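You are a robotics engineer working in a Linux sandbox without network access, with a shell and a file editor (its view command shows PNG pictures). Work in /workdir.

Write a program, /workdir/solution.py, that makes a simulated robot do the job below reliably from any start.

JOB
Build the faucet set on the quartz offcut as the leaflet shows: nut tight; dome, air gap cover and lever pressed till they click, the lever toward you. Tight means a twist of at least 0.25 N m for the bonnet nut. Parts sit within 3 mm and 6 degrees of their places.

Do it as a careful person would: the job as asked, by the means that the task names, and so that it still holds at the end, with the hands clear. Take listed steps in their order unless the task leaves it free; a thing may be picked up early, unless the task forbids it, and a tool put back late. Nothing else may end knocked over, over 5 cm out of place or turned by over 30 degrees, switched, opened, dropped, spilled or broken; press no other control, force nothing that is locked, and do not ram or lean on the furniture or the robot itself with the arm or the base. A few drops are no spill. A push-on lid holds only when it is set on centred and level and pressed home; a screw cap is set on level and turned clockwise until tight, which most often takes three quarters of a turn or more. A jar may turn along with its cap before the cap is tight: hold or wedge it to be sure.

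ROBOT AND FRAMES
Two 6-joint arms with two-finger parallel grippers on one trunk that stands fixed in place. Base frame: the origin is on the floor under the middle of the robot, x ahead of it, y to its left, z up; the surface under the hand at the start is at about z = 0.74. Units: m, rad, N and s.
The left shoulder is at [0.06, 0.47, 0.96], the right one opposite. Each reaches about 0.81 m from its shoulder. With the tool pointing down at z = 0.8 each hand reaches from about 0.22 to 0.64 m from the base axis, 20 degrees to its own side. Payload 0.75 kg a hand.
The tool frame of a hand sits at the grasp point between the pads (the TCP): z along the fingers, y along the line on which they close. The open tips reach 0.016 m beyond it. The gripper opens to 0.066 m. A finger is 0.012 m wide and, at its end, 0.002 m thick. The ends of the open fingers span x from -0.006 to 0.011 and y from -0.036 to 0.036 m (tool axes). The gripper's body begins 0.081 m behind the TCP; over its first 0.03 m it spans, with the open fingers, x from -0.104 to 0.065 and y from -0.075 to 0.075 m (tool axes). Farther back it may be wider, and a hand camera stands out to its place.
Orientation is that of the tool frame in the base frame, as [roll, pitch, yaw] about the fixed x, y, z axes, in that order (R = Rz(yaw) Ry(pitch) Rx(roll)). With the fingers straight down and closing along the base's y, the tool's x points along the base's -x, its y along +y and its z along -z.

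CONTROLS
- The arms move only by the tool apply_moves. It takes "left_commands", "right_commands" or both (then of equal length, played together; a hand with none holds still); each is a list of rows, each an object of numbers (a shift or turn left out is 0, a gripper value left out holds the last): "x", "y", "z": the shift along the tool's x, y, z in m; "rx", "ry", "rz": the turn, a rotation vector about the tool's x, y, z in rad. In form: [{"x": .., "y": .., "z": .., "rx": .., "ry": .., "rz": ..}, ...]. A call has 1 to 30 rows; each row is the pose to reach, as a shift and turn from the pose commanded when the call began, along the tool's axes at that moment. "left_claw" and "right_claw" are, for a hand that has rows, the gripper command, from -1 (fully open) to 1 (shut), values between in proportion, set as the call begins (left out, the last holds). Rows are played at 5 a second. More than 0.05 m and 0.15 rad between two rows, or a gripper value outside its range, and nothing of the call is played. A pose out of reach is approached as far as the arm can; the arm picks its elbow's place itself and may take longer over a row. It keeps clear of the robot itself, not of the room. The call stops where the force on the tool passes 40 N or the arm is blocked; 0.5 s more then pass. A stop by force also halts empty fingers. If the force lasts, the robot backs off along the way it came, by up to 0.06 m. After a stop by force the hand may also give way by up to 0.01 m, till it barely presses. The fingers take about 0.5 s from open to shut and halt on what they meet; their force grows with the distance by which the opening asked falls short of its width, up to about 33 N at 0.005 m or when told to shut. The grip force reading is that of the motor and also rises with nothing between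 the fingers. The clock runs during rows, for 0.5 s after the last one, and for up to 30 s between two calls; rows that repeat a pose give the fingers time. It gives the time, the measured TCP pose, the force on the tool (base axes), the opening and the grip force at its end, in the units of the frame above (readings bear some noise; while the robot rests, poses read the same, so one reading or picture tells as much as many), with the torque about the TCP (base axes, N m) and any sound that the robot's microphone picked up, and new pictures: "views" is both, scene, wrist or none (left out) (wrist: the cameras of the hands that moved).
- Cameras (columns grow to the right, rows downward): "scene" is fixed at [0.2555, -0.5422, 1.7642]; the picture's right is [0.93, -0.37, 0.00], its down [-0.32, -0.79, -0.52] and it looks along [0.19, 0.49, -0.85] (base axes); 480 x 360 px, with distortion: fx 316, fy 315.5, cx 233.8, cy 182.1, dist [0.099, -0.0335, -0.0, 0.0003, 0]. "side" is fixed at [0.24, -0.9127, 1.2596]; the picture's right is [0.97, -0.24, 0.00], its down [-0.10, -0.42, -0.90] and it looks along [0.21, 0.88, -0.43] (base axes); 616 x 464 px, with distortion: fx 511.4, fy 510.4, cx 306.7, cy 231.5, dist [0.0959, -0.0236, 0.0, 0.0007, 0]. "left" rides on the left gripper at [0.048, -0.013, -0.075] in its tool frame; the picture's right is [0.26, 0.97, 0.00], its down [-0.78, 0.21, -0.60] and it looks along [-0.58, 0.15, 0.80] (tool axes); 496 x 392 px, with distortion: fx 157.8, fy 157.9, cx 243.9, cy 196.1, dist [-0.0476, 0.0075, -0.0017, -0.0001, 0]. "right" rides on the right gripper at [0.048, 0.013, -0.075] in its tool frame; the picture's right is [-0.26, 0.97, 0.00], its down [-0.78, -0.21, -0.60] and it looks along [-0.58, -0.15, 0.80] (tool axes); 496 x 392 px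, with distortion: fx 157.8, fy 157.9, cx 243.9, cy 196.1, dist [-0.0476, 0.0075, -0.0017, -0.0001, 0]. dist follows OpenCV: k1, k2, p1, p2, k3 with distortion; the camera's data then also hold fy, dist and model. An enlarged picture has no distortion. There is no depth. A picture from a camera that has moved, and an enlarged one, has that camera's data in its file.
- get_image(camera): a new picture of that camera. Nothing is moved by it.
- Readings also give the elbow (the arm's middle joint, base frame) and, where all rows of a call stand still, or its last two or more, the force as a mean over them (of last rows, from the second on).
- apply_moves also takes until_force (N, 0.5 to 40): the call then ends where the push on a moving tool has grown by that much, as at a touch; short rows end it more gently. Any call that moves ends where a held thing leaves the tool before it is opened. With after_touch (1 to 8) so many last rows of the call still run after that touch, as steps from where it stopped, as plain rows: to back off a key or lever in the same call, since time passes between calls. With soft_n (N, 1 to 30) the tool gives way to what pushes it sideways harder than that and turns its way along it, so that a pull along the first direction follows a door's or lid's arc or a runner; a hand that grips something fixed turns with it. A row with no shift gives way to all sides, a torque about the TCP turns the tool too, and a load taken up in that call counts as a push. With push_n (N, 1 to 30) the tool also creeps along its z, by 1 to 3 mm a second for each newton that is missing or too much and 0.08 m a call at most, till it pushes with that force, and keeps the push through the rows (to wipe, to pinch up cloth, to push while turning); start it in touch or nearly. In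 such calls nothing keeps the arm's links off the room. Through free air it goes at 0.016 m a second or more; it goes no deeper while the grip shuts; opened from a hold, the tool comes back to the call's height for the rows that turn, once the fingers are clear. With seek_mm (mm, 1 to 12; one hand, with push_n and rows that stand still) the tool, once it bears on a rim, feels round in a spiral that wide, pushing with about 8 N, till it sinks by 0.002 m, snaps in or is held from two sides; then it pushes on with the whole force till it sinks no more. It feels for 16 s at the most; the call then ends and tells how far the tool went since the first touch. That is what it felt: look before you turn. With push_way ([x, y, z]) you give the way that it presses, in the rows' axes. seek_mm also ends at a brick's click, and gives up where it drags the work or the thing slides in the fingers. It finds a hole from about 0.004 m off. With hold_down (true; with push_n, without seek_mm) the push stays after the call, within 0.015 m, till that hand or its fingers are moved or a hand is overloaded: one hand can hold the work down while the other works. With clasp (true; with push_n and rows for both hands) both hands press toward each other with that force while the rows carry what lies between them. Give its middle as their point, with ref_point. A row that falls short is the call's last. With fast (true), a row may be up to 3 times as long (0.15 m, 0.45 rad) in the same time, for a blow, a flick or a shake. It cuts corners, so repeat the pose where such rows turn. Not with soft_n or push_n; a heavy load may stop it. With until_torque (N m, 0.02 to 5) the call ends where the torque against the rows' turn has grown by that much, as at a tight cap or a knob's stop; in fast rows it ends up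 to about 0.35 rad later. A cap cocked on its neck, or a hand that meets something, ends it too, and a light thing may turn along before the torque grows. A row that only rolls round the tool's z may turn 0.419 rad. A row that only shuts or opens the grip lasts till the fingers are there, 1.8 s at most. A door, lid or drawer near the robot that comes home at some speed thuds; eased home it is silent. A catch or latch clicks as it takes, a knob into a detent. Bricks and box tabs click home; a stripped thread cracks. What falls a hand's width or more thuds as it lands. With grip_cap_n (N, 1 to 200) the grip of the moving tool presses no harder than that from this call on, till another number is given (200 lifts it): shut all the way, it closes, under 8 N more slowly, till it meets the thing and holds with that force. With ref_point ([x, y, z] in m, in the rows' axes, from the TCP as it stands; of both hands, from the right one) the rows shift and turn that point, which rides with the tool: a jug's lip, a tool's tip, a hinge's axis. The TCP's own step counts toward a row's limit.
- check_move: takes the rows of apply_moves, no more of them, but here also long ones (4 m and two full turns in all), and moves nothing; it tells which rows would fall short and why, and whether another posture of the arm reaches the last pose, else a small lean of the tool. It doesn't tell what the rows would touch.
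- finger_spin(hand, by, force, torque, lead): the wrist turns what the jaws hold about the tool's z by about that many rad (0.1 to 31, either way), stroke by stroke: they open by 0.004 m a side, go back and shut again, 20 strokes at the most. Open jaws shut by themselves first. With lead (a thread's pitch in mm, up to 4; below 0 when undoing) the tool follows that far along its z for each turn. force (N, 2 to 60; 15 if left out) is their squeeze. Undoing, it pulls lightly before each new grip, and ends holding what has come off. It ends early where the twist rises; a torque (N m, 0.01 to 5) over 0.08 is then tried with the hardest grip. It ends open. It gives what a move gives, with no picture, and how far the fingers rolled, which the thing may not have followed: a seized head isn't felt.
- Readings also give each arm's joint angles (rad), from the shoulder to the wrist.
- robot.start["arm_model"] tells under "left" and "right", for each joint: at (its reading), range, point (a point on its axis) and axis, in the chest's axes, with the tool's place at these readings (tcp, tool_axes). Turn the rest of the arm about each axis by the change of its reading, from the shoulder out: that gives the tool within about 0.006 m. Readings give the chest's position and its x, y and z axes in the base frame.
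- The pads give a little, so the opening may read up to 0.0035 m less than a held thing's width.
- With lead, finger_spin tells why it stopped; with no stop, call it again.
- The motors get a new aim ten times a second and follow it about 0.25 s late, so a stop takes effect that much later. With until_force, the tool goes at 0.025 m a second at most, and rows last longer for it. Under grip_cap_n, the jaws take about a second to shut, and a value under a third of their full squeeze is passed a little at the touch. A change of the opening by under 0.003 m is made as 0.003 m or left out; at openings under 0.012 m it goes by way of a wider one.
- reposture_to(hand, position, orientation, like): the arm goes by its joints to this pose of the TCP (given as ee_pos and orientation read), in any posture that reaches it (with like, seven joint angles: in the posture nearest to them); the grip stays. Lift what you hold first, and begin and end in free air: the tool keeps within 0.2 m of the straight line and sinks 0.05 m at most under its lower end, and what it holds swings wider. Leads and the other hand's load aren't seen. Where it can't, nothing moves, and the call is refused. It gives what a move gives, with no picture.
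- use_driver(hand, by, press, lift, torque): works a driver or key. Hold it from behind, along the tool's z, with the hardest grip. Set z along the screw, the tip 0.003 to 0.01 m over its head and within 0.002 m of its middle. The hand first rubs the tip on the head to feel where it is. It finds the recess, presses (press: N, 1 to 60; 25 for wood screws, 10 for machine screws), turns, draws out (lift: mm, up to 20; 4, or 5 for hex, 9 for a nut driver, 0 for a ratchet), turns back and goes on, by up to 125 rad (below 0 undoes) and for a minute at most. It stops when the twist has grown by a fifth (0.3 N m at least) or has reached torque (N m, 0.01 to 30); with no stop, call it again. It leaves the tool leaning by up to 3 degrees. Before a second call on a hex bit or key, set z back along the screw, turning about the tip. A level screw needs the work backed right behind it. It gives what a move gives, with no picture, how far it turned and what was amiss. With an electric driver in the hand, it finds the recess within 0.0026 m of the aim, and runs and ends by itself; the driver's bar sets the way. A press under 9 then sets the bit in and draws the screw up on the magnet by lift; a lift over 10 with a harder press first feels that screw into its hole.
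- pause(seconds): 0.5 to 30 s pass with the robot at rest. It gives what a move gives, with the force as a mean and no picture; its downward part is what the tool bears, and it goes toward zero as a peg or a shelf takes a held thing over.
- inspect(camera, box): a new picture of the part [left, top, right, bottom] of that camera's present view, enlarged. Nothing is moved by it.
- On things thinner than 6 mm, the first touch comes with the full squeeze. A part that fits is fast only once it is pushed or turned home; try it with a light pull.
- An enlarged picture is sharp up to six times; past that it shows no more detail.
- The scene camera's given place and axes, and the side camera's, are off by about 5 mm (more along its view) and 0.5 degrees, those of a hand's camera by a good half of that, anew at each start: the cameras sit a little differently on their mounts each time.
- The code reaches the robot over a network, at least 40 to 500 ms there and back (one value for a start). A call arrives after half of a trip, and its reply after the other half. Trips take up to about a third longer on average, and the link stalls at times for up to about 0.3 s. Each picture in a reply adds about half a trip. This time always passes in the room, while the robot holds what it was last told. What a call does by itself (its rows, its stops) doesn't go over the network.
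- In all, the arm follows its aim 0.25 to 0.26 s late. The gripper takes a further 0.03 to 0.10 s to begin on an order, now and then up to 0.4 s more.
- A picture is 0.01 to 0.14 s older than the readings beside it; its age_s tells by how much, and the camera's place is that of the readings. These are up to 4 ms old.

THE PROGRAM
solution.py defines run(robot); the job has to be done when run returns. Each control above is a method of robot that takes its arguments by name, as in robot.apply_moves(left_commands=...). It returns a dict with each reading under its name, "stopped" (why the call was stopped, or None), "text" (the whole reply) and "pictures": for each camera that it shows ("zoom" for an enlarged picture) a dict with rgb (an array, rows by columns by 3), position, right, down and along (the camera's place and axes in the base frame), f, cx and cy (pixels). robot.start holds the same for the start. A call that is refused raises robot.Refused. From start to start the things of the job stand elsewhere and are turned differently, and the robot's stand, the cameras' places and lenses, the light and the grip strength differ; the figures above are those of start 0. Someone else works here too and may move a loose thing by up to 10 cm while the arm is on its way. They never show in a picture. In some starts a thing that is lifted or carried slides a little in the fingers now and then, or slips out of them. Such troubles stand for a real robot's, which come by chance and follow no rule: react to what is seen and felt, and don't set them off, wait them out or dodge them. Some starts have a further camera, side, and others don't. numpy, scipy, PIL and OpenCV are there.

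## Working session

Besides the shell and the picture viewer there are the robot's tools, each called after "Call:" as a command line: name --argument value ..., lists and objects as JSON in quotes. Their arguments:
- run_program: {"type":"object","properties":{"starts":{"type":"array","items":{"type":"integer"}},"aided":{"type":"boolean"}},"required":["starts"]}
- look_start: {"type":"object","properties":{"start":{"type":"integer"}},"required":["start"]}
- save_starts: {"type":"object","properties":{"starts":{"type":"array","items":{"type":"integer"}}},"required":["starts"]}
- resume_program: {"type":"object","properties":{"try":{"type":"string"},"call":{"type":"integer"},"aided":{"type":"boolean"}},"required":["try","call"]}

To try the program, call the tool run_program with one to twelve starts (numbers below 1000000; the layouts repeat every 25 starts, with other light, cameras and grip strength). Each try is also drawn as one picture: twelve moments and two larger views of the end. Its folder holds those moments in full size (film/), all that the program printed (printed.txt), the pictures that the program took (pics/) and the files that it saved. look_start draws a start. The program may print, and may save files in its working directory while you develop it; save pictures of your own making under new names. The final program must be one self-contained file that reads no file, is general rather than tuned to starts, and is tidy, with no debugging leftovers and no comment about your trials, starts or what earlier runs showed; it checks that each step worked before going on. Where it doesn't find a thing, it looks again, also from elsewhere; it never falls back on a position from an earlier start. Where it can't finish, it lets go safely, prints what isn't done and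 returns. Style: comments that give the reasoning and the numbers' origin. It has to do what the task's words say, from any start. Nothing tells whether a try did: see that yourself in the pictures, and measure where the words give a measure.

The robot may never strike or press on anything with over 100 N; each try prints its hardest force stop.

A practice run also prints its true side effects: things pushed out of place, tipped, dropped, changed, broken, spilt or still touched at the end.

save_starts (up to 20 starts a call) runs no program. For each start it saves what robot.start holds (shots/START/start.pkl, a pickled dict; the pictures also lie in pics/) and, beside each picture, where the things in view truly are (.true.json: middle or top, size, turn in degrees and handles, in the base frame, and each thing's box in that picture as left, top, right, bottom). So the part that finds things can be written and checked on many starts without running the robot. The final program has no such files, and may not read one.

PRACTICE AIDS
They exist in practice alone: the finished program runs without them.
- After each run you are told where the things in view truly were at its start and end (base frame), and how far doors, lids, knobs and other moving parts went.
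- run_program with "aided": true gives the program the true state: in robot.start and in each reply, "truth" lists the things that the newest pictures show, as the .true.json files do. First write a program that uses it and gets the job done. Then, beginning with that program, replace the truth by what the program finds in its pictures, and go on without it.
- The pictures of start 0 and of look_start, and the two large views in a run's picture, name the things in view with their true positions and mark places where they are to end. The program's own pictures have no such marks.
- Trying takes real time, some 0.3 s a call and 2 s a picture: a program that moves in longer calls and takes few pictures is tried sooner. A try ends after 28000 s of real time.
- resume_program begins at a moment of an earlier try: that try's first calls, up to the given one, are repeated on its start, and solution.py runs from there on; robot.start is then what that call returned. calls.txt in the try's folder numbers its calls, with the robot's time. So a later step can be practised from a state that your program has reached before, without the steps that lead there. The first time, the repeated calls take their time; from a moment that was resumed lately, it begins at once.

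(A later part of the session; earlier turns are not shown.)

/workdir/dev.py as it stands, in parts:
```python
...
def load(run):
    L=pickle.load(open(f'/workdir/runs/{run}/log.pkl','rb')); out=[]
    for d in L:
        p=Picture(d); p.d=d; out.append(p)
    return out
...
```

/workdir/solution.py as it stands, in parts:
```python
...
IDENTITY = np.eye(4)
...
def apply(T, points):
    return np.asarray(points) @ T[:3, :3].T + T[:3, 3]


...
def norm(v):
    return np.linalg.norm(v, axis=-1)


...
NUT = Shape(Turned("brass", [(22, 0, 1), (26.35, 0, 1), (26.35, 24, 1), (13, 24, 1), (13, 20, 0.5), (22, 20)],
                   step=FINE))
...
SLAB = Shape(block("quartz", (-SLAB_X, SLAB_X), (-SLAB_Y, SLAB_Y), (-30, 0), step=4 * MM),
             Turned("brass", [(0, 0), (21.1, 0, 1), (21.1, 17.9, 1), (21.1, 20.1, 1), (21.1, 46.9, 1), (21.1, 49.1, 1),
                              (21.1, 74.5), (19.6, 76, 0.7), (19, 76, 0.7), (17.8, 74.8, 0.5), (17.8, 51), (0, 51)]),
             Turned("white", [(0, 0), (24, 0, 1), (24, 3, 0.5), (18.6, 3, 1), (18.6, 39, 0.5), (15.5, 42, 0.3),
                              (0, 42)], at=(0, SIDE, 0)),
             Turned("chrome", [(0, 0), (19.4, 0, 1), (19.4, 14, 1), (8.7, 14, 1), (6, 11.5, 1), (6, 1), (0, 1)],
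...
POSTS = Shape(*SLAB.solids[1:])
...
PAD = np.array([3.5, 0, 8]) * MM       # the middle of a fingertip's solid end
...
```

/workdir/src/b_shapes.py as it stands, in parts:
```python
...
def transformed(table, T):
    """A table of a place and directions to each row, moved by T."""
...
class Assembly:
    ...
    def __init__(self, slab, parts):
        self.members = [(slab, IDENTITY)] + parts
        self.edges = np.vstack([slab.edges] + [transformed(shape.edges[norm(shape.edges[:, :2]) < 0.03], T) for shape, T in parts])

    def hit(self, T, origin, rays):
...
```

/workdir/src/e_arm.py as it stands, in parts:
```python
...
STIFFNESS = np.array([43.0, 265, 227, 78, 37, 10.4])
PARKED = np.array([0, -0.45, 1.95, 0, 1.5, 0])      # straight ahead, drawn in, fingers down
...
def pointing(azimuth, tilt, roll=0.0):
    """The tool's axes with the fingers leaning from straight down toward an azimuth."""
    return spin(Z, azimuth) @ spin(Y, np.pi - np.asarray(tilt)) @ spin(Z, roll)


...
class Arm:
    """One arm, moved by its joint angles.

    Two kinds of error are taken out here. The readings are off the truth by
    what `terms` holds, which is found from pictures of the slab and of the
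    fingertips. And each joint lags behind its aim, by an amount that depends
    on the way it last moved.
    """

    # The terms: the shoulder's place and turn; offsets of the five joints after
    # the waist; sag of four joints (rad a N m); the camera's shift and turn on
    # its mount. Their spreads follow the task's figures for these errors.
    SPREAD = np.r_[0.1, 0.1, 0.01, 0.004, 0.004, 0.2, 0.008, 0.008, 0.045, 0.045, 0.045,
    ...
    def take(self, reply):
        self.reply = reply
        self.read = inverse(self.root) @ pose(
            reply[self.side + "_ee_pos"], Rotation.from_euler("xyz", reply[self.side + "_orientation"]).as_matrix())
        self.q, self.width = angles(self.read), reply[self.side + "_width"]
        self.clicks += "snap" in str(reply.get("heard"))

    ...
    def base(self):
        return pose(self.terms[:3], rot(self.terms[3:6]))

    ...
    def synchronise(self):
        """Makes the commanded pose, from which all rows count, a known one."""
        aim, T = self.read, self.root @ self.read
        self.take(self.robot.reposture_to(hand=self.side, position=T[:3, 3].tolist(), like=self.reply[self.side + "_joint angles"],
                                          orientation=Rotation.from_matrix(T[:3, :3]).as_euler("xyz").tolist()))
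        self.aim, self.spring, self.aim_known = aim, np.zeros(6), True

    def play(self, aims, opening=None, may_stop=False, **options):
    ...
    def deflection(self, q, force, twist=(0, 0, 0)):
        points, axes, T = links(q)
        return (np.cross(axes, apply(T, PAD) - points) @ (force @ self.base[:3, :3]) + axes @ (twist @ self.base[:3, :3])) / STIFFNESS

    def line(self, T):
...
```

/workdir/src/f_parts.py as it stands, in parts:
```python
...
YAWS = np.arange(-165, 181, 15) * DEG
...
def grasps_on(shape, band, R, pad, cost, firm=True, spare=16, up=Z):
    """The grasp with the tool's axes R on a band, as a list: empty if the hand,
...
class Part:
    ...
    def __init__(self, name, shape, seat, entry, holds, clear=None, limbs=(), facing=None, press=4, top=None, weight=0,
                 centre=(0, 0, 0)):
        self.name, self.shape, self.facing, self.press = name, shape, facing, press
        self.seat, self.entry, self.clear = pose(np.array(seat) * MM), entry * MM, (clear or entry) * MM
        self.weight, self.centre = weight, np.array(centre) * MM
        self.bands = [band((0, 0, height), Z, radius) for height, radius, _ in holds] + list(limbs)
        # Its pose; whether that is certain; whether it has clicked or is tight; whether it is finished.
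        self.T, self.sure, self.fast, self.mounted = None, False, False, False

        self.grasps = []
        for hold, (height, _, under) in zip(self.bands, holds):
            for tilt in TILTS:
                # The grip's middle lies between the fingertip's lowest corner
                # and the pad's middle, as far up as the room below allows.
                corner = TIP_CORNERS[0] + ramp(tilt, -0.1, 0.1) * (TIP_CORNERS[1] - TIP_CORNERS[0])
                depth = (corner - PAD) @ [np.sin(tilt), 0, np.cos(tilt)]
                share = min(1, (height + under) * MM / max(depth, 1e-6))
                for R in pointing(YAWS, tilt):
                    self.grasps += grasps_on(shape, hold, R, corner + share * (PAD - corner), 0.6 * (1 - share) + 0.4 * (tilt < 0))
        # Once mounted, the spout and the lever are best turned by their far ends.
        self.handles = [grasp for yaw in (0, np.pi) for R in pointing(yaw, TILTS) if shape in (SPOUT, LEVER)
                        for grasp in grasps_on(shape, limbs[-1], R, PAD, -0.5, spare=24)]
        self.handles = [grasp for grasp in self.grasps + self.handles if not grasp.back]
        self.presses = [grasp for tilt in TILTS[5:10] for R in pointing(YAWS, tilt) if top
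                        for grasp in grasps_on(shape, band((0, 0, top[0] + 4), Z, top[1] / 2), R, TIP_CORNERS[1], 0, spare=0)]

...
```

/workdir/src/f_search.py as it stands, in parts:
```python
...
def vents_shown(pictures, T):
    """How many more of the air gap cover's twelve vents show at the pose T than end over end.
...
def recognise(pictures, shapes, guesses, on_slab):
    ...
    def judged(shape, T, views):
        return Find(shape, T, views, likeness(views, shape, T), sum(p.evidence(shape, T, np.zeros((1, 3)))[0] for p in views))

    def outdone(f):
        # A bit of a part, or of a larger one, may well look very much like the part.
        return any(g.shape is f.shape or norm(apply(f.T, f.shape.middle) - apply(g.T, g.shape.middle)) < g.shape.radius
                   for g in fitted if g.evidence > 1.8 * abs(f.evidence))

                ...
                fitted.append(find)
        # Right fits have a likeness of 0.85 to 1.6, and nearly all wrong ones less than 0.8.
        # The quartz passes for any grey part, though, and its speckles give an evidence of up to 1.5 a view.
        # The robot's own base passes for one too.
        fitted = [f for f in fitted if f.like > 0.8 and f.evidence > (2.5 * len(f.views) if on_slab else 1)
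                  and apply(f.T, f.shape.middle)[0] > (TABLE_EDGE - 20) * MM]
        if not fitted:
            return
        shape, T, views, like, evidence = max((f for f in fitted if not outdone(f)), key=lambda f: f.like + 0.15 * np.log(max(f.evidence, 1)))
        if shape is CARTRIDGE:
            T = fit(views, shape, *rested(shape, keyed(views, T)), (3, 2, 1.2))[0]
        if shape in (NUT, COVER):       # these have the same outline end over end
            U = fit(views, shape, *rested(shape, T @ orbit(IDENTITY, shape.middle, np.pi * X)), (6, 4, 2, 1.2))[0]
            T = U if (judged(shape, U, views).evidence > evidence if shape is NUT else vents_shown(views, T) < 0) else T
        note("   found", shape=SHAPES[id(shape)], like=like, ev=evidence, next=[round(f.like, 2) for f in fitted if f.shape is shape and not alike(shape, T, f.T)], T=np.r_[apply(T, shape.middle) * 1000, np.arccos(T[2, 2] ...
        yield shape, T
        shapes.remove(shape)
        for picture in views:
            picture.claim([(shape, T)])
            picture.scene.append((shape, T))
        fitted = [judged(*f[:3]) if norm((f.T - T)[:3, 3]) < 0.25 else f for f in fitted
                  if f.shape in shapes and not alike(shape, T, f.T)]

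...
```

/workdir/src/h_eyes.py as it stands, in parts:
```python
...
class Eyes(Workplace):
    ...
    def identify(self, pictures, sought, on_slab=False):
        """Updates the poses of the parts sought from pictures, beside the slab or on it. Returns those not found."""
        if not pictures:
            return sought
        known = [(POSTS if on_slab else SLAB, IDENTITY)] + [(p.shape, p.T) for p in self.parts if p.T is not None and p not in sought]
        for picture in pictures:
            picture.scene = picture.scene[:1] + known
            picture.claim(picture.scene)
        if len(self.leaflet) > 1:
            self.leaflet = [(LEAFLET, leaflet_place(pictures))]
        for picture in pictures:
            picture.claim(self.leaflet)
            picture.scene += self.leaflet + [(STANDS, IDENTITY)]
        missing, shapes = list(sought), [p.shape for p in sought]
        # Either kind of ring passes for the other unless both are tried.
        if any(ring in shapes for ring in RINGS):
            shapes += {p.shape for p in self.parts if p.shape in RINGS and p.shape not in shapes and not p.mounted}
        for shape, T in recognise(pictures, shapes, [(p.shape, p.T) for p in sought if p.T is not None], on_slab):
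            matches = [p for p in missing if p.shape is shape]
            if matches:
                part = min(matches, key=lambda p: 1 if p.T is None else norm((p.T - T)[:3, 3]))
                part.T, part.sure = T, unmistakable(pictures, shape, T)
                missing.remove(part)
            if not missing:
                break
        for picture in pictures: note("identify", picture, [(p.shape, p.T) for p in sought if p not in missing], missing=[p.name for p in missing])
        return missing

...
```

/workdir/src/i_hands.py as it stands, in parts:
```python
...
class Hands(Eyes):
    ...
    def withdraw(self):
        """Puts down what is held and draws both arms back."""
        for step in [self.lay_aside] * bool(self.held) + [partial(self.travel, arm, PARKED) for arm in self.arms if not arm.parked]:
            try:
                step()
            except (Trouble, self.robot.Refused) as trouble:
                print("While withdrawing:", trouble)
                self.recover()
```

```bash
cd /workdir; python - <<'E'
def sub(f,a,b):
    s=open(f).read(); assert s.count(a)==1,(f,a,s.count(a)); open(f,'w').write(s.replace(a,b))
sub('src/b_shapes.py','''        self.edges = np.vstack([slab.edges] + [transformed(shape.edges[norm(shape.edges[:, :2]) < 0.03], T) for shape, T in parts])
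''','''        cores = [transformed(shape.edges[norm(shape.edges[:, :2]) < 0.03], T) for shape, T in parts]
        self.edges = np.vstack([slab.edges] + cores)
''')
sub('src/e_arm.py','''        self.take(self.robot.reposture_to(hand=self.side, position=T[:3, 3].tolist(), like=self.reply[self.side + "_joint angles"],
                                          orientation=Rotation.from_matrix(T[:3, :3]).as_euler("xyz").tolist()))
''','''        self.take(self.robot.reposture_to(hand=self.side, position=T[:3, 3].tolist(),
                                          orientation=Rotation.from_matrix(T[:3, :3]).as_euler("xyz").tolist(),
                                          like=self.reply[self.side + "_joint angles"]))
''')
sub('src/e_arm.py','''        return (np.cross(axes, apply(T, PAD) - points) @ (force @ self.base[:3, :3]) + axes @ (twist @ self.base[:3, :3])) / STIFFNESS
''','''        force, twist = force @ self.base[:3, :3], twist @ self.base[:3, :3]
        return (np.cross(axes, apply(T, PAD) - points) @ force + axes @ twist) / STIFFNESS
''')
sub('src/f_parts.py','''                    self.grasps += grasps_on(shape, hold, R, corner + share * (PAD - corner), 0.6 * (1 - share) + 0.4 * (tilt < 0))
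''','''                    self.grasps += grasps_on(shape, hold, R, pad, cost)
''')
sub('src/f_parts.py','''                for R in pointing(YAWS, tilt):
                    self.grasps += grasps_on(shape, hold, R, pad''','''                pad, cost = corner + share * (PAD - corner), 0.6 * (1 - share) + 0.4 * (tilt < 0)
                for R in pointing(YAWS, tilt):
                    self.grasps += grasps_on(shape, hold, R, pad''')
sub('src/f_search.py','''        shape, T, views, like, evidence = max((f for f in fitted if not outdone(f)), key=lambda f: f.like + 0.15 * np.log(max(f.evidence, 1)))
''','''        shape, T, views, like, evidence = max((f for f in fitted if not outdone(f)),
                                              key=lambda f: f.like + 0.15 * np.log(max(f.evidence, 1)))
''')
sub('src/f_search.py','''            T = U if (judged(shape, U, views).evidence > evidence if shape is NUT else vents_shown(views, T) < 0) else T
''','''            other_way = judged(shape, U, views).evidence > evidence if shape is NUT else vents_shown(views, T) < 0
            T = U if other_way else T
''')
sub('src/h_eyes.py','''        known = [(POSTS if on_slab else SLAB, IDENTITY)] + [(p.shape, p.T) for p in self.parts if p.T is not None and p not in sought]
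''','''        known = [(POSTS if on_slab else SLAB, IDENTITY)]
        known += [(p.shape, p.T) for p in self.parts if p.T is not None and p not in sought]
''')
sub('src/i_hands.py','''        for step in [self.lay_aside] * bool(self.held) + [partial(self.travel, arm, PARKED) for arm in self.arms if not arm.parked]:
''','''        parkings = [partial(self.travel, arm, PARKED) for arm in self.arms if not arm.parked]
        for step in [self.lay_aside] * bool(self.held) + parkings:
''')
sub('src/e_arm.py','''The readings are off the truth by
    what `terms` holds,''','''The readings are off by
    what `terms` holds,''')
E
python mk.py; rm -rf old/src_033; cp -r src old/src_033; cp solution.py old/solution_033.py; sed -n 749,756p solution.py; timeout 100 python - <<'E'
import pickle, numpy as np, importlib.util
spec=importlib.util.spec_from_file_location('s','/workdir/solution.py'); s=importlib.util.module_from_spec(spec); spec.loader.exec_module(s)
class R: start=pickle.load(open('/workdir/shots/0/start.pkl','rb'))
w=s.Hands(R()); a=w.arms[0]; print([len(p.grasps) for p in w.parts], a.deflection(a.q,(0,0,0)), a.deflection(a.q,-2*s.Z,-0.9*s.Z), a.wood)
E
```

```text
2331 lines
class Arm:
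    """One arm, moved by its joint angles.

    Two kinds of error are taken out here. The readings are off by
    what `terms` holds, which is found from pictures of the slab and of the
    fingertips. And each joint lags behind its aim, by an amount that depends
    on the way it last moved.
    """
[672, 672, 284, 672, 529, 336, 336, 123, 672, 305] [0. 0. 0. 0. 0. 0.] [-0.02093023  0.00341885  0.00258179  0.00044733 -0.00036021  0.08650475] [5.065798   0.2561388  0.06436515]
```

Call:
run_program --starts '[307,309,312,321,301,303]'

```text
start 307: the program ran to its end; ended at 1728 s after 941 calls; force stops 0; side effects: none; picture: runs/033_start307/film.png
truly, at the start (base frame, m): base ring middle [0.5, 0.15, 0.764], turned -90.0 degrees; bearing ring middle [0.5, 0.235, 0.762], turned -90.0 degrees; swivel spout middle [0.712, 0.219, 0.773], turned 87.0 degrees; bearing ring middle [0.5, 0.32, 0.762], turned -90.0 degrees; faucet cartridge middle [0.459, -0.042, 0.788], turned -153.0 degrees; soap pump middle [0.678, -0.464, 0.762], turned -176.0 degrees; bonnet nut middle [0.526, -0.35, 0.764], turned 83.0 degrees; dome cover middle [0.413, -0.379, 0.755], turned 148.0 degrees; faucet lever middle [0.685, -0.267, 0.77], turned 12.0 degrees; air gap cover middle [0.581, -0.494, 0.778], turned -21.0 degrees; quartz offcut middle [0.575, -0.065, 0.817], turned -90.0 degrees
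truly, at the end (base frame, m): base ring middle [0.573, -0.065, 0.812], turned 106.0 degrees; bearing ring middle [0.572, -0.066, 0.872], turned -64.0 degrees; swivel spout middle [0.489, -0.065, 0.862], turned -90.0 degrees; bearing ring middle [0.573, -0.065, 0.819], turned 174.0 degrees; faucet cartridge middle [0.571, -0.065, 0.895], turned -92.0 degrees; soap pump middle [0.545, -0.16, 0.822], turned -89.0 degrees; bonnet nut middle [0.573, -0.065, 0.887], turned -49.0 degrees; dome cover middle [0.573, -0.065, 0.906], turned 17.0 degrees; faucet lever middle [0.534, -0.064, 0.932], turned -92.0 degrees; air gap cover middle [0.572, 0.03, 0.836], turned -104.0 degrees; polishing cloth middle [0.549, 0.475, 0.766], its own corners [[0.607, 0.551, 0.744], [0.565, 0.455, 0.742], [0.454, 0.549, 0.744], [0.65, 0.427, 0.751]], 21% lying open; purple t-shirt middle [0.537, -0.658, 0.784], its own corners (two of the hem, then the upper outer ends) [[0.545, -0.752, 0.743], [0.519, -0.648, 0.742], [0.666, -0.739, 0.752], [0.478, -0.727, 0.741]], the middle of its top edge [0.569, -0.548, 0.745], 12% lying open
The faucet set is built.

start 309: the program ran to its end; ended at 1523 s after 785 calls; force stops 0; side effects: none; picture: runs/033_start309/film.png
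truly, at the start (base frame, m): base ring middle [0.45, 0.1, 0.764], turned -90.0 degrees; bearing ring middle [0.45, 0.185, 0.762], turned -90.0 degrees; swivel spout middle [0.629, 0.246, 0.773], turned 76.0 degrees; bearing ring middle [0.45, 0.27, 0.762], turned -90.0 degrees; faucet cartridge middle [0.402, -0.284, 0.788], turned 134.0 degrees; soap pump middle [0.541, -0.428, 0.762], turned 92.0 degrees; bonnet nut middle [0.357, -0.362, 0.759], turned 8.0 degrees; dome cover middle [0.383, -0.487, 0.759], turned -115.0 degrees; faucet lever middle [0.605, -0.33, 0.775], turned -90.0 degrees; air gap cover middle [0.685, -0.413, 0.778], turned 22.0 degrees; quartz offcut middle [0.525, -0.115, 0.817], turned -90.0 degrees; faucet kit board middle [0.535, -0.115, 0.769], turned -90.0 degrees
truly, at the end (base frame, m): base ring middle [0.524, -0.114, 0.812], turned -134.0 degrees; bearing ring middle [0.524, -0.115, 0.872], turned -170.0 degrees; swivel spout middle [0.441, -0.115, 0.862], turned -90.0 degrees; bearing ring middle [0.525, -0.115, 0.819], turned -178.0 degrees; faucet cartridge middle [0.522, -0.115, 0.895], turned -87.0 degrees; soap pump middle [0.497, -0.209, 0.822], turned -92.0 degrees; bonnet nut middle [0.524, -0.115, 0.887], turned -121.0 degrees; dome cover middle [0.524, -0.115, 0.906], turned 17.0 degrees; faucet lever middle [0.485, -0.117, 0.932], turned -87.0 degrees; air gap cover middle [0.524, -0.02, 0.836], turned 43.0 degrees; polishing cloth middle [0.499, 0.425, 0.766], its own corners [[0.557, 0.501, 0.744], [0.515, 0.405, 0.742], [0.404, 0.499, 0.744], [0.6, 0.377, 0.751]], 21% lying open; purple t-shirt middle [0.487, -0.708, 0.784], its own corners (two of the hem, then the upper outer ends) [[0.495, -0.802, 0.743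], [0.469, -0.698, 0.742], [0.616, -0.789, 0.752], [0.428, -0.777, 0.741]], the middle of its top edge [0.519, -0.598, 0.745], 12% lying open
The faucet set is built.

start 312: the program ran to its end; ended at 2082 s after 1003 calls; force stops 0; side effects: none; picture: runs/033_start312/film.png
truly, at the start (base frame, m): base ring middle [0.45, 0.25, 0.764], turned -90.0 degrees; bearing ring middle [0.45, 0.335, 0.762], turned -90.0 degrees; swivel spout middle [0.635, 0.331, 0.778], turned -173.0 degrees; bearing ring middle [0.45, 0.42, 0.762], turned -90.0 degrees; faucet cartridge middle [0.309, -0.024, 0.759], turned 93.0 degrees; soap pump middle [0.676, -0.276, 0.762], turned -17.0 degrees; bonnet nut middle [0.363, -0.252, 0.761], turned 98.0 degrees; dome cover middle [0.475, -0.408, 0.758], turned 153.0 degrees; faucet lever middle [0.605, -0.18, 0.775], turned -90.0 degrees; air gap cover middle [0.609, -0.383, 0.778], turned -78.0 degrees; quartz offcut middle [0.525, 0.035, 0.817], turned -90.0 degrees; faucet kit board middle [0.535, 0.035, 0.769], turned -90.0 degrees
truly, at the end (base frame, m): base ring middle [0.523, 0.035, 0.812], turned -13.0 degrees; bearing ring middle [0.523, 0.036, 0.872], turned -84.0 degrees; swivel spout middle [0.44, 0.036, 0.862], turned -90.0 degrees; bearing ring middle [0.523, 0.035, 0.819], turned -143.0 degrees; faucet cartridge middle [0.522, 0.035, 0.895], turned -89.0 degrees; soap pump middle [0.495, -0.059, 0.822], turned -92.0 degrees; bonnet nut middle [0.523, 0.035, 0.887], turned -45.0 degrees; dome cover middle [0.523, 0.035, 0.906], turned -63.0 degrees; faucet lever middle [0.484, 0.034, 0.932], turned -89.0 degrees; air gap cover middle [0.524, 0.13, 0.836], turned 148.0 degrees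; purple t-shirt middle [0.487, -0.558, 0.784], its own corners (two of the hem, then the upper outer ends) [[0.495, -0.652, 0.743], [0.469, -0.548, 0.742], [0.616, -0.639, 0.752], [0.428, -0.627, 0.741]], the middle of its top edge [0.519, -0.448, 0.745], 12% lying open; polishing cloth middle [0.499, 0.575, 0.766], its own corners [[0.557, 0.651, 0.744], [0.515, 0.555, 0.742], [0.404, 0.649, 0.744], [0.6, 0.527, 0.751]], 21% lying open
The faucet set is built.

start 321: the program ran to its end; ended at 1498 s after 736 calls; force stops 0; side effects: none; picture: runs/033_start321/film.png
truly, at the start (base frame, m): base ring middle [0.45, 0.1, 0.764], turned -90.0 degrees; bearing ring middle [0.45, 0.185, 0.762], turned -90.0 degrees; swivel spout middle [0.622, 0.178, 0.795], turned -157.0 degrees; bearing ring middle [0.45, 0.27, 0.762], turned -90.0 degrees; faucet cartridge middle [0.385, -0.11, 0.788], turned -168.0 degrees; soap pump middle [0.519, -0.476, 0.762], turned -90.0 degrees; bonnet nut middle [0.424, -0.354, 0.764], turned -91.0 degrees; dome cover middle [0.392, -0.526, 0.759], turned -161.0 degrees; faucet lever middle [0.605, -0.33, 0.775], turned -90.0 degrees; air gap cover middle [0.658, -0.5, 0.778], turned -50.0 degrees; quartz offcut middle [0.525, -0.115, 0.817], turned -90.0 degrees; faucet kit board middle [0.535, -0.115, 0.769], turned -90.0 degrees
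truly, at the end (base frame, m): base ring middle [0.525, -0.115, 0.812], turned -136.0 degrees; bearing ring middle [0.525, -0.115, 0.819], turned -130.0 degrees; swivel spout middle [0.441, -0.115, 0.862], turned -90.0 degrees; bearing ring middle [0.525, -0.115, 0.872], turned -169.0 degrees; faucet cartridge middle [0.523, -0.115, 0.895], turned -91.0 degrees; soap pump middle [0.497, -0.21, 0.822], turned -90.0 degrees; bonnet nut middle [0.525, -0.115, 0.887], turned 0.0 degrees; dome cover middle [0.525, -0.115, 0.906], turned 2.0 degrees; faucet lever middle [0.486, -0.115, 0.932], turned -91.0 degrees; air gap cover middle [0.525, -0.02, 0.836], turned 12.0 degrees; polishing cloth middle [0.499, 0.425, 0.766], its own corners [[0.557, 0.501, 0.744], [0.515, 0.405, 0.742], [0.404, 0.499, 0.744], [0.6, 0.377, 0.751]], 21% lying open; purple t-shirt middle [0.487, -0.708, 0.784], its own corners (two of the hem, then the upper outer ends) [[0.495, -0.802, 0.743], [0.469, -0.698, 0.742], [0.616, -0.789, 0.752], [0.428, -0.777, 0.741]], the middle of its top edge [0.519, -0.598, 0.745], 12% lying open
The faucet set is built.

start 301: the program ran to its end; ended at 1774 s after 842 calls; force stops 0; side effects: none; picture: runs/033_start301/film.png
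truly, at the start (base frame, m): base ring middle [0.5, 0.1, 0.764], turned -90.0 degrees; bearing ring middle [0.5, 0.185, 0.762], turned -90.0 degrees; swivel spout middle [0.647, 0.219, 0.778], turned 154.0 degrees; bearing ring middle [0.5, 0.27, 0.762], turned -90.0 degrees; faucet cartridge middle [0.439, -0.181, 0.788], turned 9.0 degrees; soap pump middle [0.618, -0.388, 0.762], turned 37.0 degrees; bonnet nut middle [0.45, -0.379, 0.764], turned -164.0 degrees; dome cover middle [0.419, -0.462, 0.757], turned -103.0 degrees; faucet lever middle [0.63, -0.317, 0.77], turned 76.0 degrees; air gap cover middle [0.698, -0.498, 0.778], turned 113.0 degrees; quartz offcut middle [0.575, -0.115, 0.817], turned -90.0 degrees; faucet kit board middle [0.585, -0.115, 0.769], turned -90.0 degrees
truly, at the end (base frame, m): base ring middle [0.575, -0.115, 0.812], turned -137.0 degrees; bearing ring middle [0.575, -0.116, 0.819], turned 172.0 degrees; swivel spout middle [0.49, -0.116, 0.862], turned -90.0 degrees; bearing ring middle [0.574, -0.116, 0.872], turned -20.0 degrees; faucet cartridge middle [0.573, -0.116, 0.895], turned -91.0 degrees; soap pump middle [0.547, -0.211, 0.822], turned -89.0 degrees; bonnet nut middle [0.574, -0.116, 0.887], turned -53.0 degrees; dome cover middle [0.574, -0.116, 0.906], turned 137.0 degrees; faucet lever middle [0.535, -0.115, 0.932], turned -91.0 degrees; air gap cover middle [0.574, -0.021, 0.836], turned 72.0 degrees; polishing cloth middle [0.549, 0.425, 0.766], its own corners [[0.607, 0.501, 0.744], [0.565, 0.405, 0.742], [0.454, 0.499, 0.744], [0.65, 0.377, 0.751]], 21% lying open; purple t-shirt middle [0.537, -0.708, 0.784], its own corners (two of the hem, then the upper outer ends) [[0.545, -0.802, 0.743],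 [0.519, -0.698, 0.742], [0.666, -0.789, 0.752], [0.478, -0.777, 0.741]], the middle of its top edge [0.569, -0.598, 0.745], 12% lying open
The faucet set is built.

start 303: the program ran to its end; ended at 2005 s after 1020 calls; force stops 0; side effects: none; picture: runs/033_start303/film.png
truly, at the start (base frame, m): base ring middle [0.45, 0.2, 0.764], turned -90.0 degrees; bearing ring middle [0.45, 0.285, 0.762], turned -90.0 degrees; swivel spout middle [0.684, 0.267, 0.771], turned -114.0 degrees; bearing ring middle [0.45, 0.37, 0.762], turned -90.0 degrees; faucet cartridge middle [0.411, -0.157, 0.788], turned -70.0 degrees; soap pump middle [0.651, -0.448, 0.758], turned 80.0 degrees; bonnet nut middle [0.364, -0.259, 0.761], turned 76.0 degrees; dome cover middle [0.413, -0.366, 0.759], turned -157.0 degrees; faucet lever middle [0.638, -0.238, 0.772], turned 40.0 degrees; air gap cover middle [0.544, -0.425, 0.778], turned 95.0 degrees; quartz offcut middle [0.525, -0.015, 0.817], turned -90.0 degrees; faucet kit board middle [0.535, -0.015, 0.769], turned -90.0 degrees
truly, at the end (base frame, m): base ring middle [0.524, -0.015, 0.812], turned 31.0 degrees; bearing ring middle [0.524, -0.016, 0.819], turned 155.0 degrees; swivel spout middle [0.44, -0.016, 0.862], turned -90.0 degrees; bearing ring middle [0.523, -0.016, 0.872], turned -64.0 degrees; faucet cartridge middle [0.522, -0.015, 0.895], turned -88.0 degrees; soap pump middle [0.496, -0.11, 0.822], turned -91.0 degrees; bonnet nut middle [0.524, -0.016, 0.887], turned -83.0 degrees; dome cover middle [0.524, -0.016, 0.906], turned -165.0 degrees; faucet lever middle [0.485, -0.017, 0.932], turned -88.0 degrees; air gap cover middle [0.524, 0.079, 0.836], turned 110.0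 degrees; polishing cloth middle [0.499, 0.525, 0.766], its own corners [[0.557, 0.601, 0.744], [0.515, 0.505, 0.742], [0.404, 0.599, 0.744], [0.6, 0.477, 0.751]], 21% lying open; purple t-shirt middle [0.487, -0.608, 0.784], its own corners (two of the hem, then the upper outer ends) [[0.495, -0.702, 0.743], [0.469, -0.598, 0.742], [0.616, -0.689, 0.752], [0.428, -0.677, 0.741]], the middle of its top edge [0.519, -0.498, 0.745], 12% lying open
The faucet set is built.
```

```bash
cd /workdir; cmp solution.py old/solution_033.py && echo same; ls runs | tail -8; for r in runs/033_*; do echo "$r: $(cat $r/printed.txt | tr '\n' ' ')"; done; head -5 runs/033_start303/calls.txt | cut -c1-250; grep -c . runs/033_start303/calls.txt; grep -h -i -E "left the tool|thud|stopped" runs/033_*/calls.txt | cut -c1-200 | head -20
```

```text
same
032_start186
032_start222
033_start301
033_start303
033_start307
033_start309
033_start312
033_start321
runs/033_start301: The faucet set is built. 
runs/033_start303: The faucet set is built. 
runs/033_start307: The faucet set is built. 
runs/033_start309: The faucet set is built. 
runs/033_start312: The faucet set is built. 
runs/033_start321: The faucet set is built. 
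1 6.9 s reposture_to
2 7.1 s inspect
3 8.2 s reposture_to
4 8.4 s inspect
5 12.1 s apply_moves
1020
```

View /workdir/runs/033_start303/film.png

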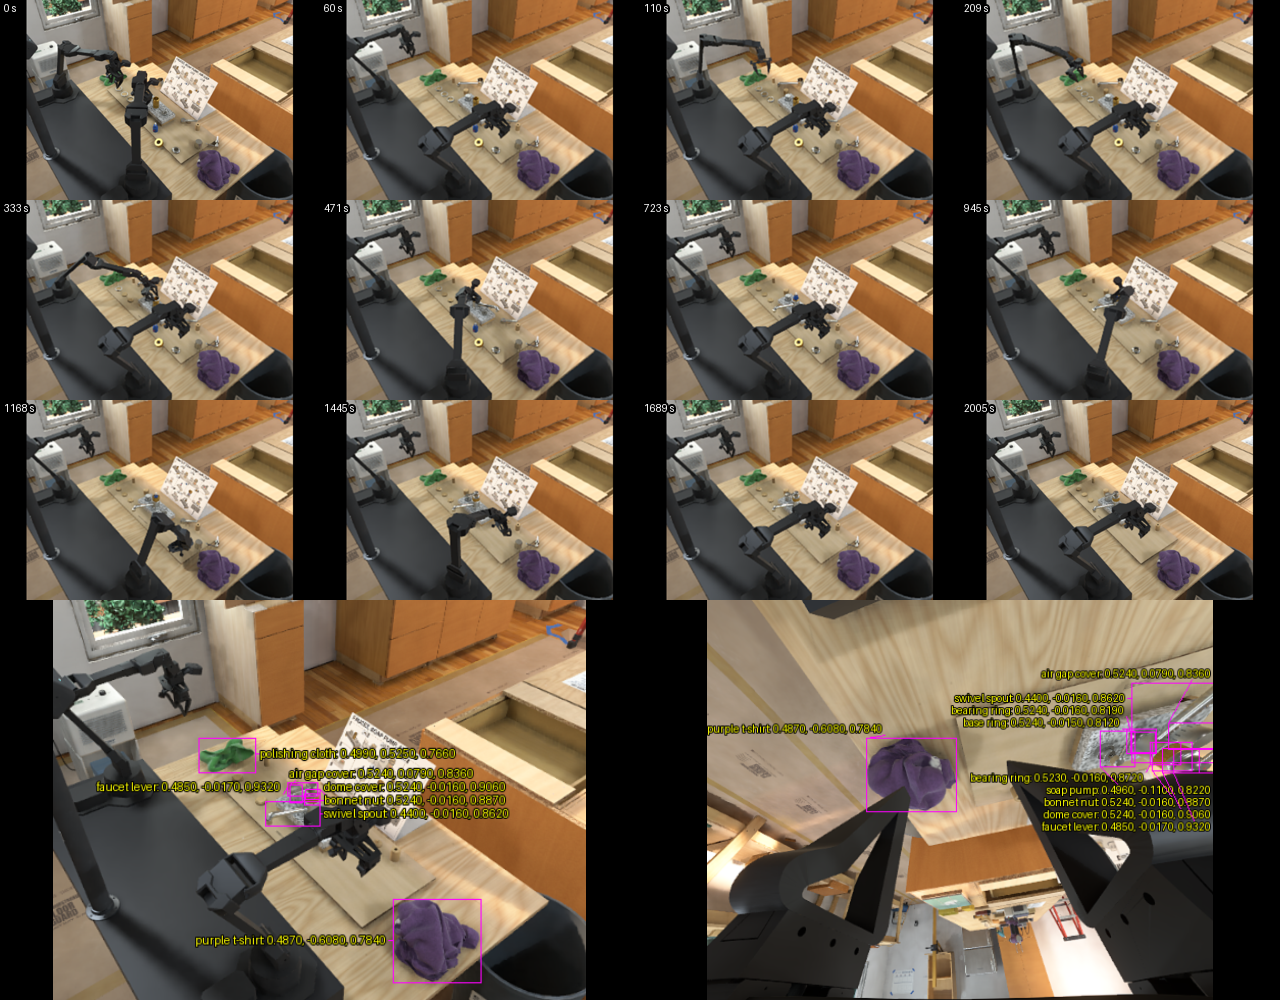

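Call:
run_program --starts '[304,306,310,316,319,324]'

```text
start 304: the program ran to its end; ended at 1733 s after 821 calls; force stops 0; side effects: none; picture: runs/034_start304/film.png
truly, at the start (base frame, m): base ring middle [0.45, 0.2, 0.764], turned -90.0 degrees; bearing ring middle [0.45, 0.285, 0.762], turned -90.0 degrees; swivel spout middle [0.595, 0.283, 0.795], turned 180.0 degrees; bearing ring middle [0.45, 0.37, 0.762], turned -90.0 degrees; faucet cartridge middle [0.295, -0.268, 0.756], turned -84.0 degrees; soap pump middle [0.666, -0.304, 0.757], turned 128.0 degrees; bonnet nut middle [0.42, -0.141, 0.764], turned 98.0 degrees; dome cover middle [0.469, -0.428, 0.759], turned -52.0 degrees; faucet lever middle [0.605, -0.23, 0.775], turned -90.0 degrees; air gap cover middle [0.64, -0.369, 0.778], turned 12.0 degrees; quartz offcut middle [0.525, -0.015, 0.817], turned -90.0 degrees; faucet kit board middle [0.535, -0.015, 0.769], turned -90.0 degrees
truly, at the end (base frame, m): base ring middle [0.524, -0.015, 0.812], turned -43.0 degrees; bearing ring middle [0.524, -0.015, 0.872], turned -19.0 degrees; swivel spout middle [0.44, -0.015, 0.862], turned -90.0 degrees; bearing ring middle [0.524, -0.015, 0.819], turned -74.0 degrees; faucet cartridge middle [0.523, -0.015, 0.895], turned -89.0 degrees; soap pump middle [0.496, -0.111, 0.822], turned -90.0 degrees; bonnet nut middle [0.524, -0.015, 0.887], turned 155.0 degrees; dome cover middle [0.524, -0.015, 0.906], turned 15.0 degrees; faucet lever middle [0.485, -0.016, 0.932], turned -89.0 degrees; air gap cover middle [0.524, 0.08, 0.836], turned -4.0 degrees; purple t-shirt middle [0.487, -0.608, 0.784], its own corners (two of the hem, then the upper outer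 ends) [[0.495, -0.702, 0.743], [0.469, -0.598, 0.742], [0.616, -0.689, 0.752], [0.428, -0.677, 0.741]], the middle of its top edge [0.519, -0.498, 0.745], 12% lying open; polishing cloth middle [0.499, 0.525, 0.766], its own corners [[0.557, 0.601, 0.744], [0.515, 0.505, 0.742], [0.404, 0.599, 0.744], [0.6, 0.477, 0.751]], 21% lying open
The faucet set is built.

start 306: the program ran to its end; ended at 1623 s after 834 calls; force stops 0; side effects: none; picture: runs/034_start306/film.png
truly, at the start (base frame, m): base ring middle [0.45, 0.25, 0.764], turned -90.0 degrees; bearing ring middle [0.45, 0.335, 0.762], turned -90.0 degrees; swivel spout middle [0.595, 0.333, 0.795], turned 180.0 degrees; bearing ring middle [0.45, 0.42, 0.762], turned -90.0 degrees; faucet cartridge middle [0.277, -0.177, 0.759], turned 102.0 degrees; soap pump middle [0.649, -0.378, 0.761], turned 156.0 degrees; bonnet nut middle [0.416, -0.108, 0.764], turned 61.0 degrees; dome cover middle [0.477, -0.327, 0.759], turned 87.0 degrees; faucet lever middle [0.605, -0.179, 0.77], turned 93.0 degrees; air gap cover middle [0.561, -0.355, 0.778], turned 8.0 degrees; quartz offcut middle [0.525, 0.035, 0.817], turned -90.0 degrees; faucet kit board middle [0.535, 0.035, 0.769], turned -90.0 degrees
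truly, at the end (base frame, m): base ring middle [0.521, 0.034, 0.812], turned -12.0 degrees; bearing ring middle [0.521, 0.033, 0.872], turned 176.0 degrees; swivel spout middle [0.437, 0.034, 0.862], turned -91.0 degrees; bearing ring middle [0.521, 0.033, 0.819], turned -145.0 degrees; faucet cartridge middle [0.519, 0.033, 0.895], turned -90.0 degrees; soap pump middle [0.493, -0.061, 0.822], turned -91.0 degrees; bonnet nut middle [0.521, 0.033, 0.887], turned 28.0 degrees; dome cover middle [0.521, 0.033, 0.906], turned -166.0 degrees; faucet lever middle [0.482, 0.034, 0.932], turned -90.0 degrees; air gap cover middle [0.522, 0.128, 0.836], turned -168.0 degrees; purple t-shirt middle [0.487, -0.558, 0.784], its own corners (two of the hem, then the upper outer ends) [[0.495, -0.652, 0.743], [0.469, -0.548, 0.742], [0.616, -0.639, 0.752], [0.428, -0.627, 0.741]], the middle of its top edge [0.519, -0.448, 0.745], 12% lying open; polishing cloth middle [0.499, 0.575, 0.766], its own corners [[0.557, 0.651, 0.744], [0.515, 0.555, 0.742], [0.404, 0.649, 0.744], [0.6, 0.527, 0.751]], 21% lying open
The faucet set is built.

start 310: the program ran to its end; ended at 1516 s after 836 calls; force stops 0; side effects: none; picture: runs/034_start310/film.png
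truly, at the start (base frame, m): base ring middle [0.45, 0.2, 0.764], turned -90.0 degrees; bearing ring middle [0.45, 0.285, 0.762], turned -90.0 degrees; swivel spout middle [0.652, 0.267, 0.778], turned -3.0 degrees; bearing ring middle [0.45, 0.37, 0.762], turned -90.0 degrees; faucet cartridge middle [0.399, -0.128, 0.788], turned -146.0 degrees; soap pump middle [0.507, -0.32, 0.762], turned -138.0 degrees; bonnet nut middle [0.368, -0.279, 0.762], turned -86.0 degrees; dome cover middle [0.398, -0.446, 0.759], turned 50.0 degrees; faucet lever middle [0.605, -0.23, 0.775], turned -90.0 degrees; air gap cover middle [0.602, -0.492, 0.763], turned 179.0 degrees; quartz offcut middle [0.525, -0.015, 0.817], turned -90.0 degrees; faucet kit board middle [0.535, -0.015, 0.769], turned -90.0 degrees
truly, at the end (base frame, m): base ring middle [0.522, -0.017, 0.812], turned -61.0 degrees; bearing ring middle [0.523, -0.016, 0.819], turned -154.0 degrees; swivel spout middle [0.438, -0.017, 0.862], turned -89.0 degrees; bearing ring middle [0.522, -0.017, 0.872], turned -63.0 degrees; faucet cartridge middle [0.52, -0.017, 0.895], turned -89.0 degrees; soap pump middle [0.495, -0.111, 0.822], turned -91.0 degrees; bonnet nut middle [0.522, -0.016, 0.887], turned 122.0 degrees; dome cover middle [0.522, -0.016, 0.906], turned -178.0 degrees; faucet lever middle [0.483, -0.018, 0.932], turned -89.0 degrees; air gap cover middle [0.522, 0.079, 0.836], turned -164.0 degrees; purple t-shirt middle [0.487, -0.608, 0.784], its own corners (two of the hem, then the upper outer ends) [[0.495, -0.702, 0.743], [0.469, -0.598, 0.742], [0.616, -0.689, 0.752], [0.428, -0.677, 0.741]], the middle of its top edge [0.519, -0.498, 0.745], 12% lying open; polishing cloth middle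 [0.499, 0.525, 0.766], its own corners [[0.557, 0.601, 0.744], [0.515, 0.505, 0.742], [0.404, 0.599, 0.744], [0.6, 0.477, 0.751]], 21% lying open
The faucet set is built.

start 316: the program ran to its end; ended at 1542 s after 782 calls; force stops 0; side effects: none; picture: runs/034_start316/film.png
truly, at the start (base frame, m): base ring middle [0.45, 0.1, 0.764], turned -90.0 degrees; bearing ring middle [0.45, 0.185, 0.762], turned -90.0 degrees; swivel spout middle [0.65, 0.157, 0.778], turned 170.0 degrees; bearing ring middle [0.45, 0.27, 0.762], turned -90.0 degrees; faucet cartridge middle [0.381, -0.189, 0.788], turned 110.0 degrees; soap pump middle [0.626, -0.363, 0.764], turned -124.0 degrees; bonnet nut middle [0.482, -0.386, 0.764], turned -169.0 degrees; dome cover middle [0.404, -0.541, 0.759], turned -176.0 degrees; faucet lever middle [0.651, -0.256, 0.77], turned 10.0 degrees; air gap cover middle [0.622, -0.592, 0.763], turned -170.0 degrees; quartz offcut middle [0.525, -0.115, 0.817], turned -90.0 degrees; faucet kit board middle [0.535, -0.115, 0.769], turned -90.0 degrees; polishing cloth middle [0.499, 0.425, 0.766], its own corners [[0.557, 0.501, 0.744], [0.515, 0.405, 0.742], [0.404, 0.499, 0.744], [0.6, 0.377, 0.751]], 21% lying open
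truly, at the end (base frame, m): base ring middle [0.525, -0.116, 0.812], turned -135.0 degrees; bearing ring middle [0.525, -0.116, 0.819], turned -170.0 degrees; swivel spout middle [0.44, -0.116, 0.862], turned -90.0 degrees; bearing ring middle [0.523, -0.116, 0.872], turned 178.0 degrees; faucet cartridge middle [0.522, -0.116, 0.895], turned -91.0 degrees; soap pump middle [0.496, -0.211, 0.822], turned -91.0 degrees; bonnet nut middle [0.524, -0.116, 0.887], turned -53.0 degrees; dome cover middle [0.524, -0.116, 0.906], turned 156.0 degrees; faucet lever middle [0.484, -0.115, 0.932], turned -91.0 degrees; air gap cover middle [0.524, -0.021, 0.836], turned -107.0 degrees; polishing cloth middle [0.499, 0.425, 0.766], its own corners [[0.557, 0.501, 0.744], [0.515, 0.405, 0.742], [0.404, 0.499, 0.744], [0.6, 0.377, 0.751]], 21% lying open; purple t-shirt middle [0.488, -0.708, 0.783], its own corners (two of the hem, then the upper outer ends) [[0.495, -0.802, 0.743], [0.469, -0.698, 0.742], [0.617, -0.788, 0.752], [0.428, -0.777, 0.741]], the middle of its top edge [0.519, -0.598, 0.745], 12% lying open
The faucet set is built.

start 319: the program ran to its end; ended at 1830 s after 915 calls; force stops 0; side effects: none; picture: runs/034_start319/film.png
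truly, at the start (base frame, m): base ring middle [0.45, 0.2, 0.764], turned -90.0 degrees; bearing ring middle [0.45, 0.285, 0.762], turned -90.0 degrees; swivel spout middle [0.557, 0.349, 0.773], turned 166.0 degrees; bearing ring middle [0.45, 0.37, 0.762], turned -90.0 degrees; faucet cartridge middle [0.387, -0.026, 0.788], turned 100.0 degrees; soap pump middle [0.59, -0.327, 0.762], turned -49.0 degrees; bonnet nut middle [0.392, -0.132, 0.764], turned 150.0 degrees; dome cover middle [0.361, -0.358, 0.755], turned -80.0 degrees; faucet lever middle [0.56, -0.217, 0.77], turned 99.0 degrees; air gap cover middle [0.542, -0.383, 0.778], turned 94.0 degrees; quartz offcut middle [0.525, -0.015, 0.817], turned -90.0 degrees; faucet kit board middle [0.535, -0.015, 0.769], turned -90.0 degrees
truly, at the end (base frame, m): base ring middle [0.523, -0.015, 0.812], turned -135.0 degrees; bearing ring middle [0.524, -0.015, 0.819], turned -164.0 degrees; swivel spout middle [0.44, -0.016, 0.862], turned -89.0 degrees; bearing ring middle [0.523, -0.016, 0.872], turned -77.0 degrees; faucet cartridge middle [0.522, -0.016, 0.895], turned -90.0 degrees; soap pump middle [0.496, -0.11, 0.822], turned -91.0 degrees; bonnet nut middle [0.524, -0.016, 0.887], turned 174.0 degrees; dome cover middle [0.524, -0.016, 0.906], turned 165.0 degrees; faucet lever middle [0.484, -0.016, 0.932], turned -90.0 degrees; air gap cover middle [0.524, 0.079, 0.836], turned 23.0 degrees; purple t-shirt middle [0.487, -0.608, 0.784], its own corners (two of the hem, then the upper outer ends) [[0.495, -0.702, 0.743], [0.469, -0.598, 0.742], [0.616, -0.689, 0.752], [0.428, -0.677, 0.741]], the middle of its top edge [0.519, -0.498, 0.745], 12% lying open; polishing cloth middle [0.499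, 0.525, 0.766], its own corners [[0.557, 0.601, 0.744], [0.515, 0.505, 0.742], [0.404, 0.599, 0.744], [0.6, 0.477, 0.751]], 21% lying open
The faucet set is built.

start 324: the program ran to its end; ended at 1557 s after 841 calls; force stops 0; side effects: none; picture: runs/034_start324/film.png
truly, at the start (base frame, m): base ring middle [0.45, 0.1, 0.764], turned -90.0 degrees; bearing ring middle [0.45, 0.185, 0.762], turned -90.0 degrees; swivel spout middle [0.646, 0.228, 0.778], turned -163.0 degrees; bearing ring middle [0.45, 0.27, 0.762], turned -90.0 degrees; faucet cartridge middle [0.379, -0.278, 0.788], turned 26.0 degrees; soap pump middle [0.556, -0.513, 0.762], turned 98.0 degrees; bonnet nut middle [0.397, -0.093, 0.764], turned 73.0 degrees; dome cover middle [0.354, -0.452, 0.754], turned -92.0 degrees; faucet lever middle [0.607, -0.312, 0.77], turned 111.0 degrees; air gap cover middle [0.641, -0.499, 0.778], turned 167.0 degrees; quartz offcut middle [0.525, -0.115, 0.817], turned -90.0 degrees; faucet kit board middle [0.535, -0.115, 0.769], turned -90.0 degrees
truly, at the end (base frame, m): base ring middle [0.523, -0.115, 0.812], turned -151.0 degrees; bearing ring middle [0.524, -0.114, 0.819], turned -120.0 degrees; swivel spout middle [0.439, -0.114, 0.862], turned -90.0 degrees; bearing ring middle [0.523, -0.115, 0.872], turned -30.0 degrees; faucet cartridge middle [0.521, -0.115, 0.895], turned -90.0 degrees; soap pump middle [0.496, -0.209, 0.822], turned -92.0 degrees; bonnet nut middle [0.523, -0.115, 0.887], turned -67.0 degrees; dome cover middle [0.523, -0.115, 0.906], turned 66.0 degrees; faucet lever middle [0.484, -0.116, 0.932], turned -88.0 degrees; air gap cover middle [0.523, -0.02, 0.836], turned 128.0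 degrees; polishing cloth middle [0.499, 0.424, 0.765], its own corners [[0.557, 0.501, 0.743], [0.515, 0.405, 0.742], [0.409, 0.5, 0.743], [0.599, 0.377, 0.751]], 21% lying open; purple t-shirt middle [0.487, -0.708, 0.784], its own corners (two of the hem, then the upper outer ends) [[0.495, -0.802, 0.743], [0.469, -0.698, 0.742], [0.616, -0.789, 0.752], [0.428, -0.777, 0.741]], the middle of its top edge [0.519, -0.598, 0.745], 12% lying open
The faucet set is built.
```

```bash
cd /workdir; cmp solution.py old/solution_033.py && echo "solution.py unchanged"; r=runs/034_start306; ls $r; ls $r/pics | wc -l; ls $r/pics | tail -6; ls $r/film; cat $(ls $r/pics/*.json | tail -1) | cut -c1-600; echo; cat runs/03[34]_*/calls.txt | awk '{$1="";$2="";$3=""; print}' | sort | uniq -c
```

```text
solution.py unchanged
calls.txt
film
film.png
pics
printed.txt
solution.py
406
887_zoom.json
887_zoom.png
890_zoom.json
890_zoom.png
892_zoom.json
892_zoom.png
00_0s.png
01_49s.png
02_109s.png
03_191s.png
04_272s.png
05_379s.png
06_581s.png
07_800s.png
08_992s.png
09_1163s.png
10_1433s.png
11_1623s.png
{"position": [0.3759, -0.0026, 0.9961], "right": [0.8153, 0.3116, 0.4881], "down": [-0.1513, -0.6989, 0.699], "along": [0.559, -0.6438, -0.5227], "f": 303.4, "cx": 243.4, "cy": 389.6, "age_s": 0.047}

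   7604    apply_moves
   2462    inspect
    290    reposture_to
```

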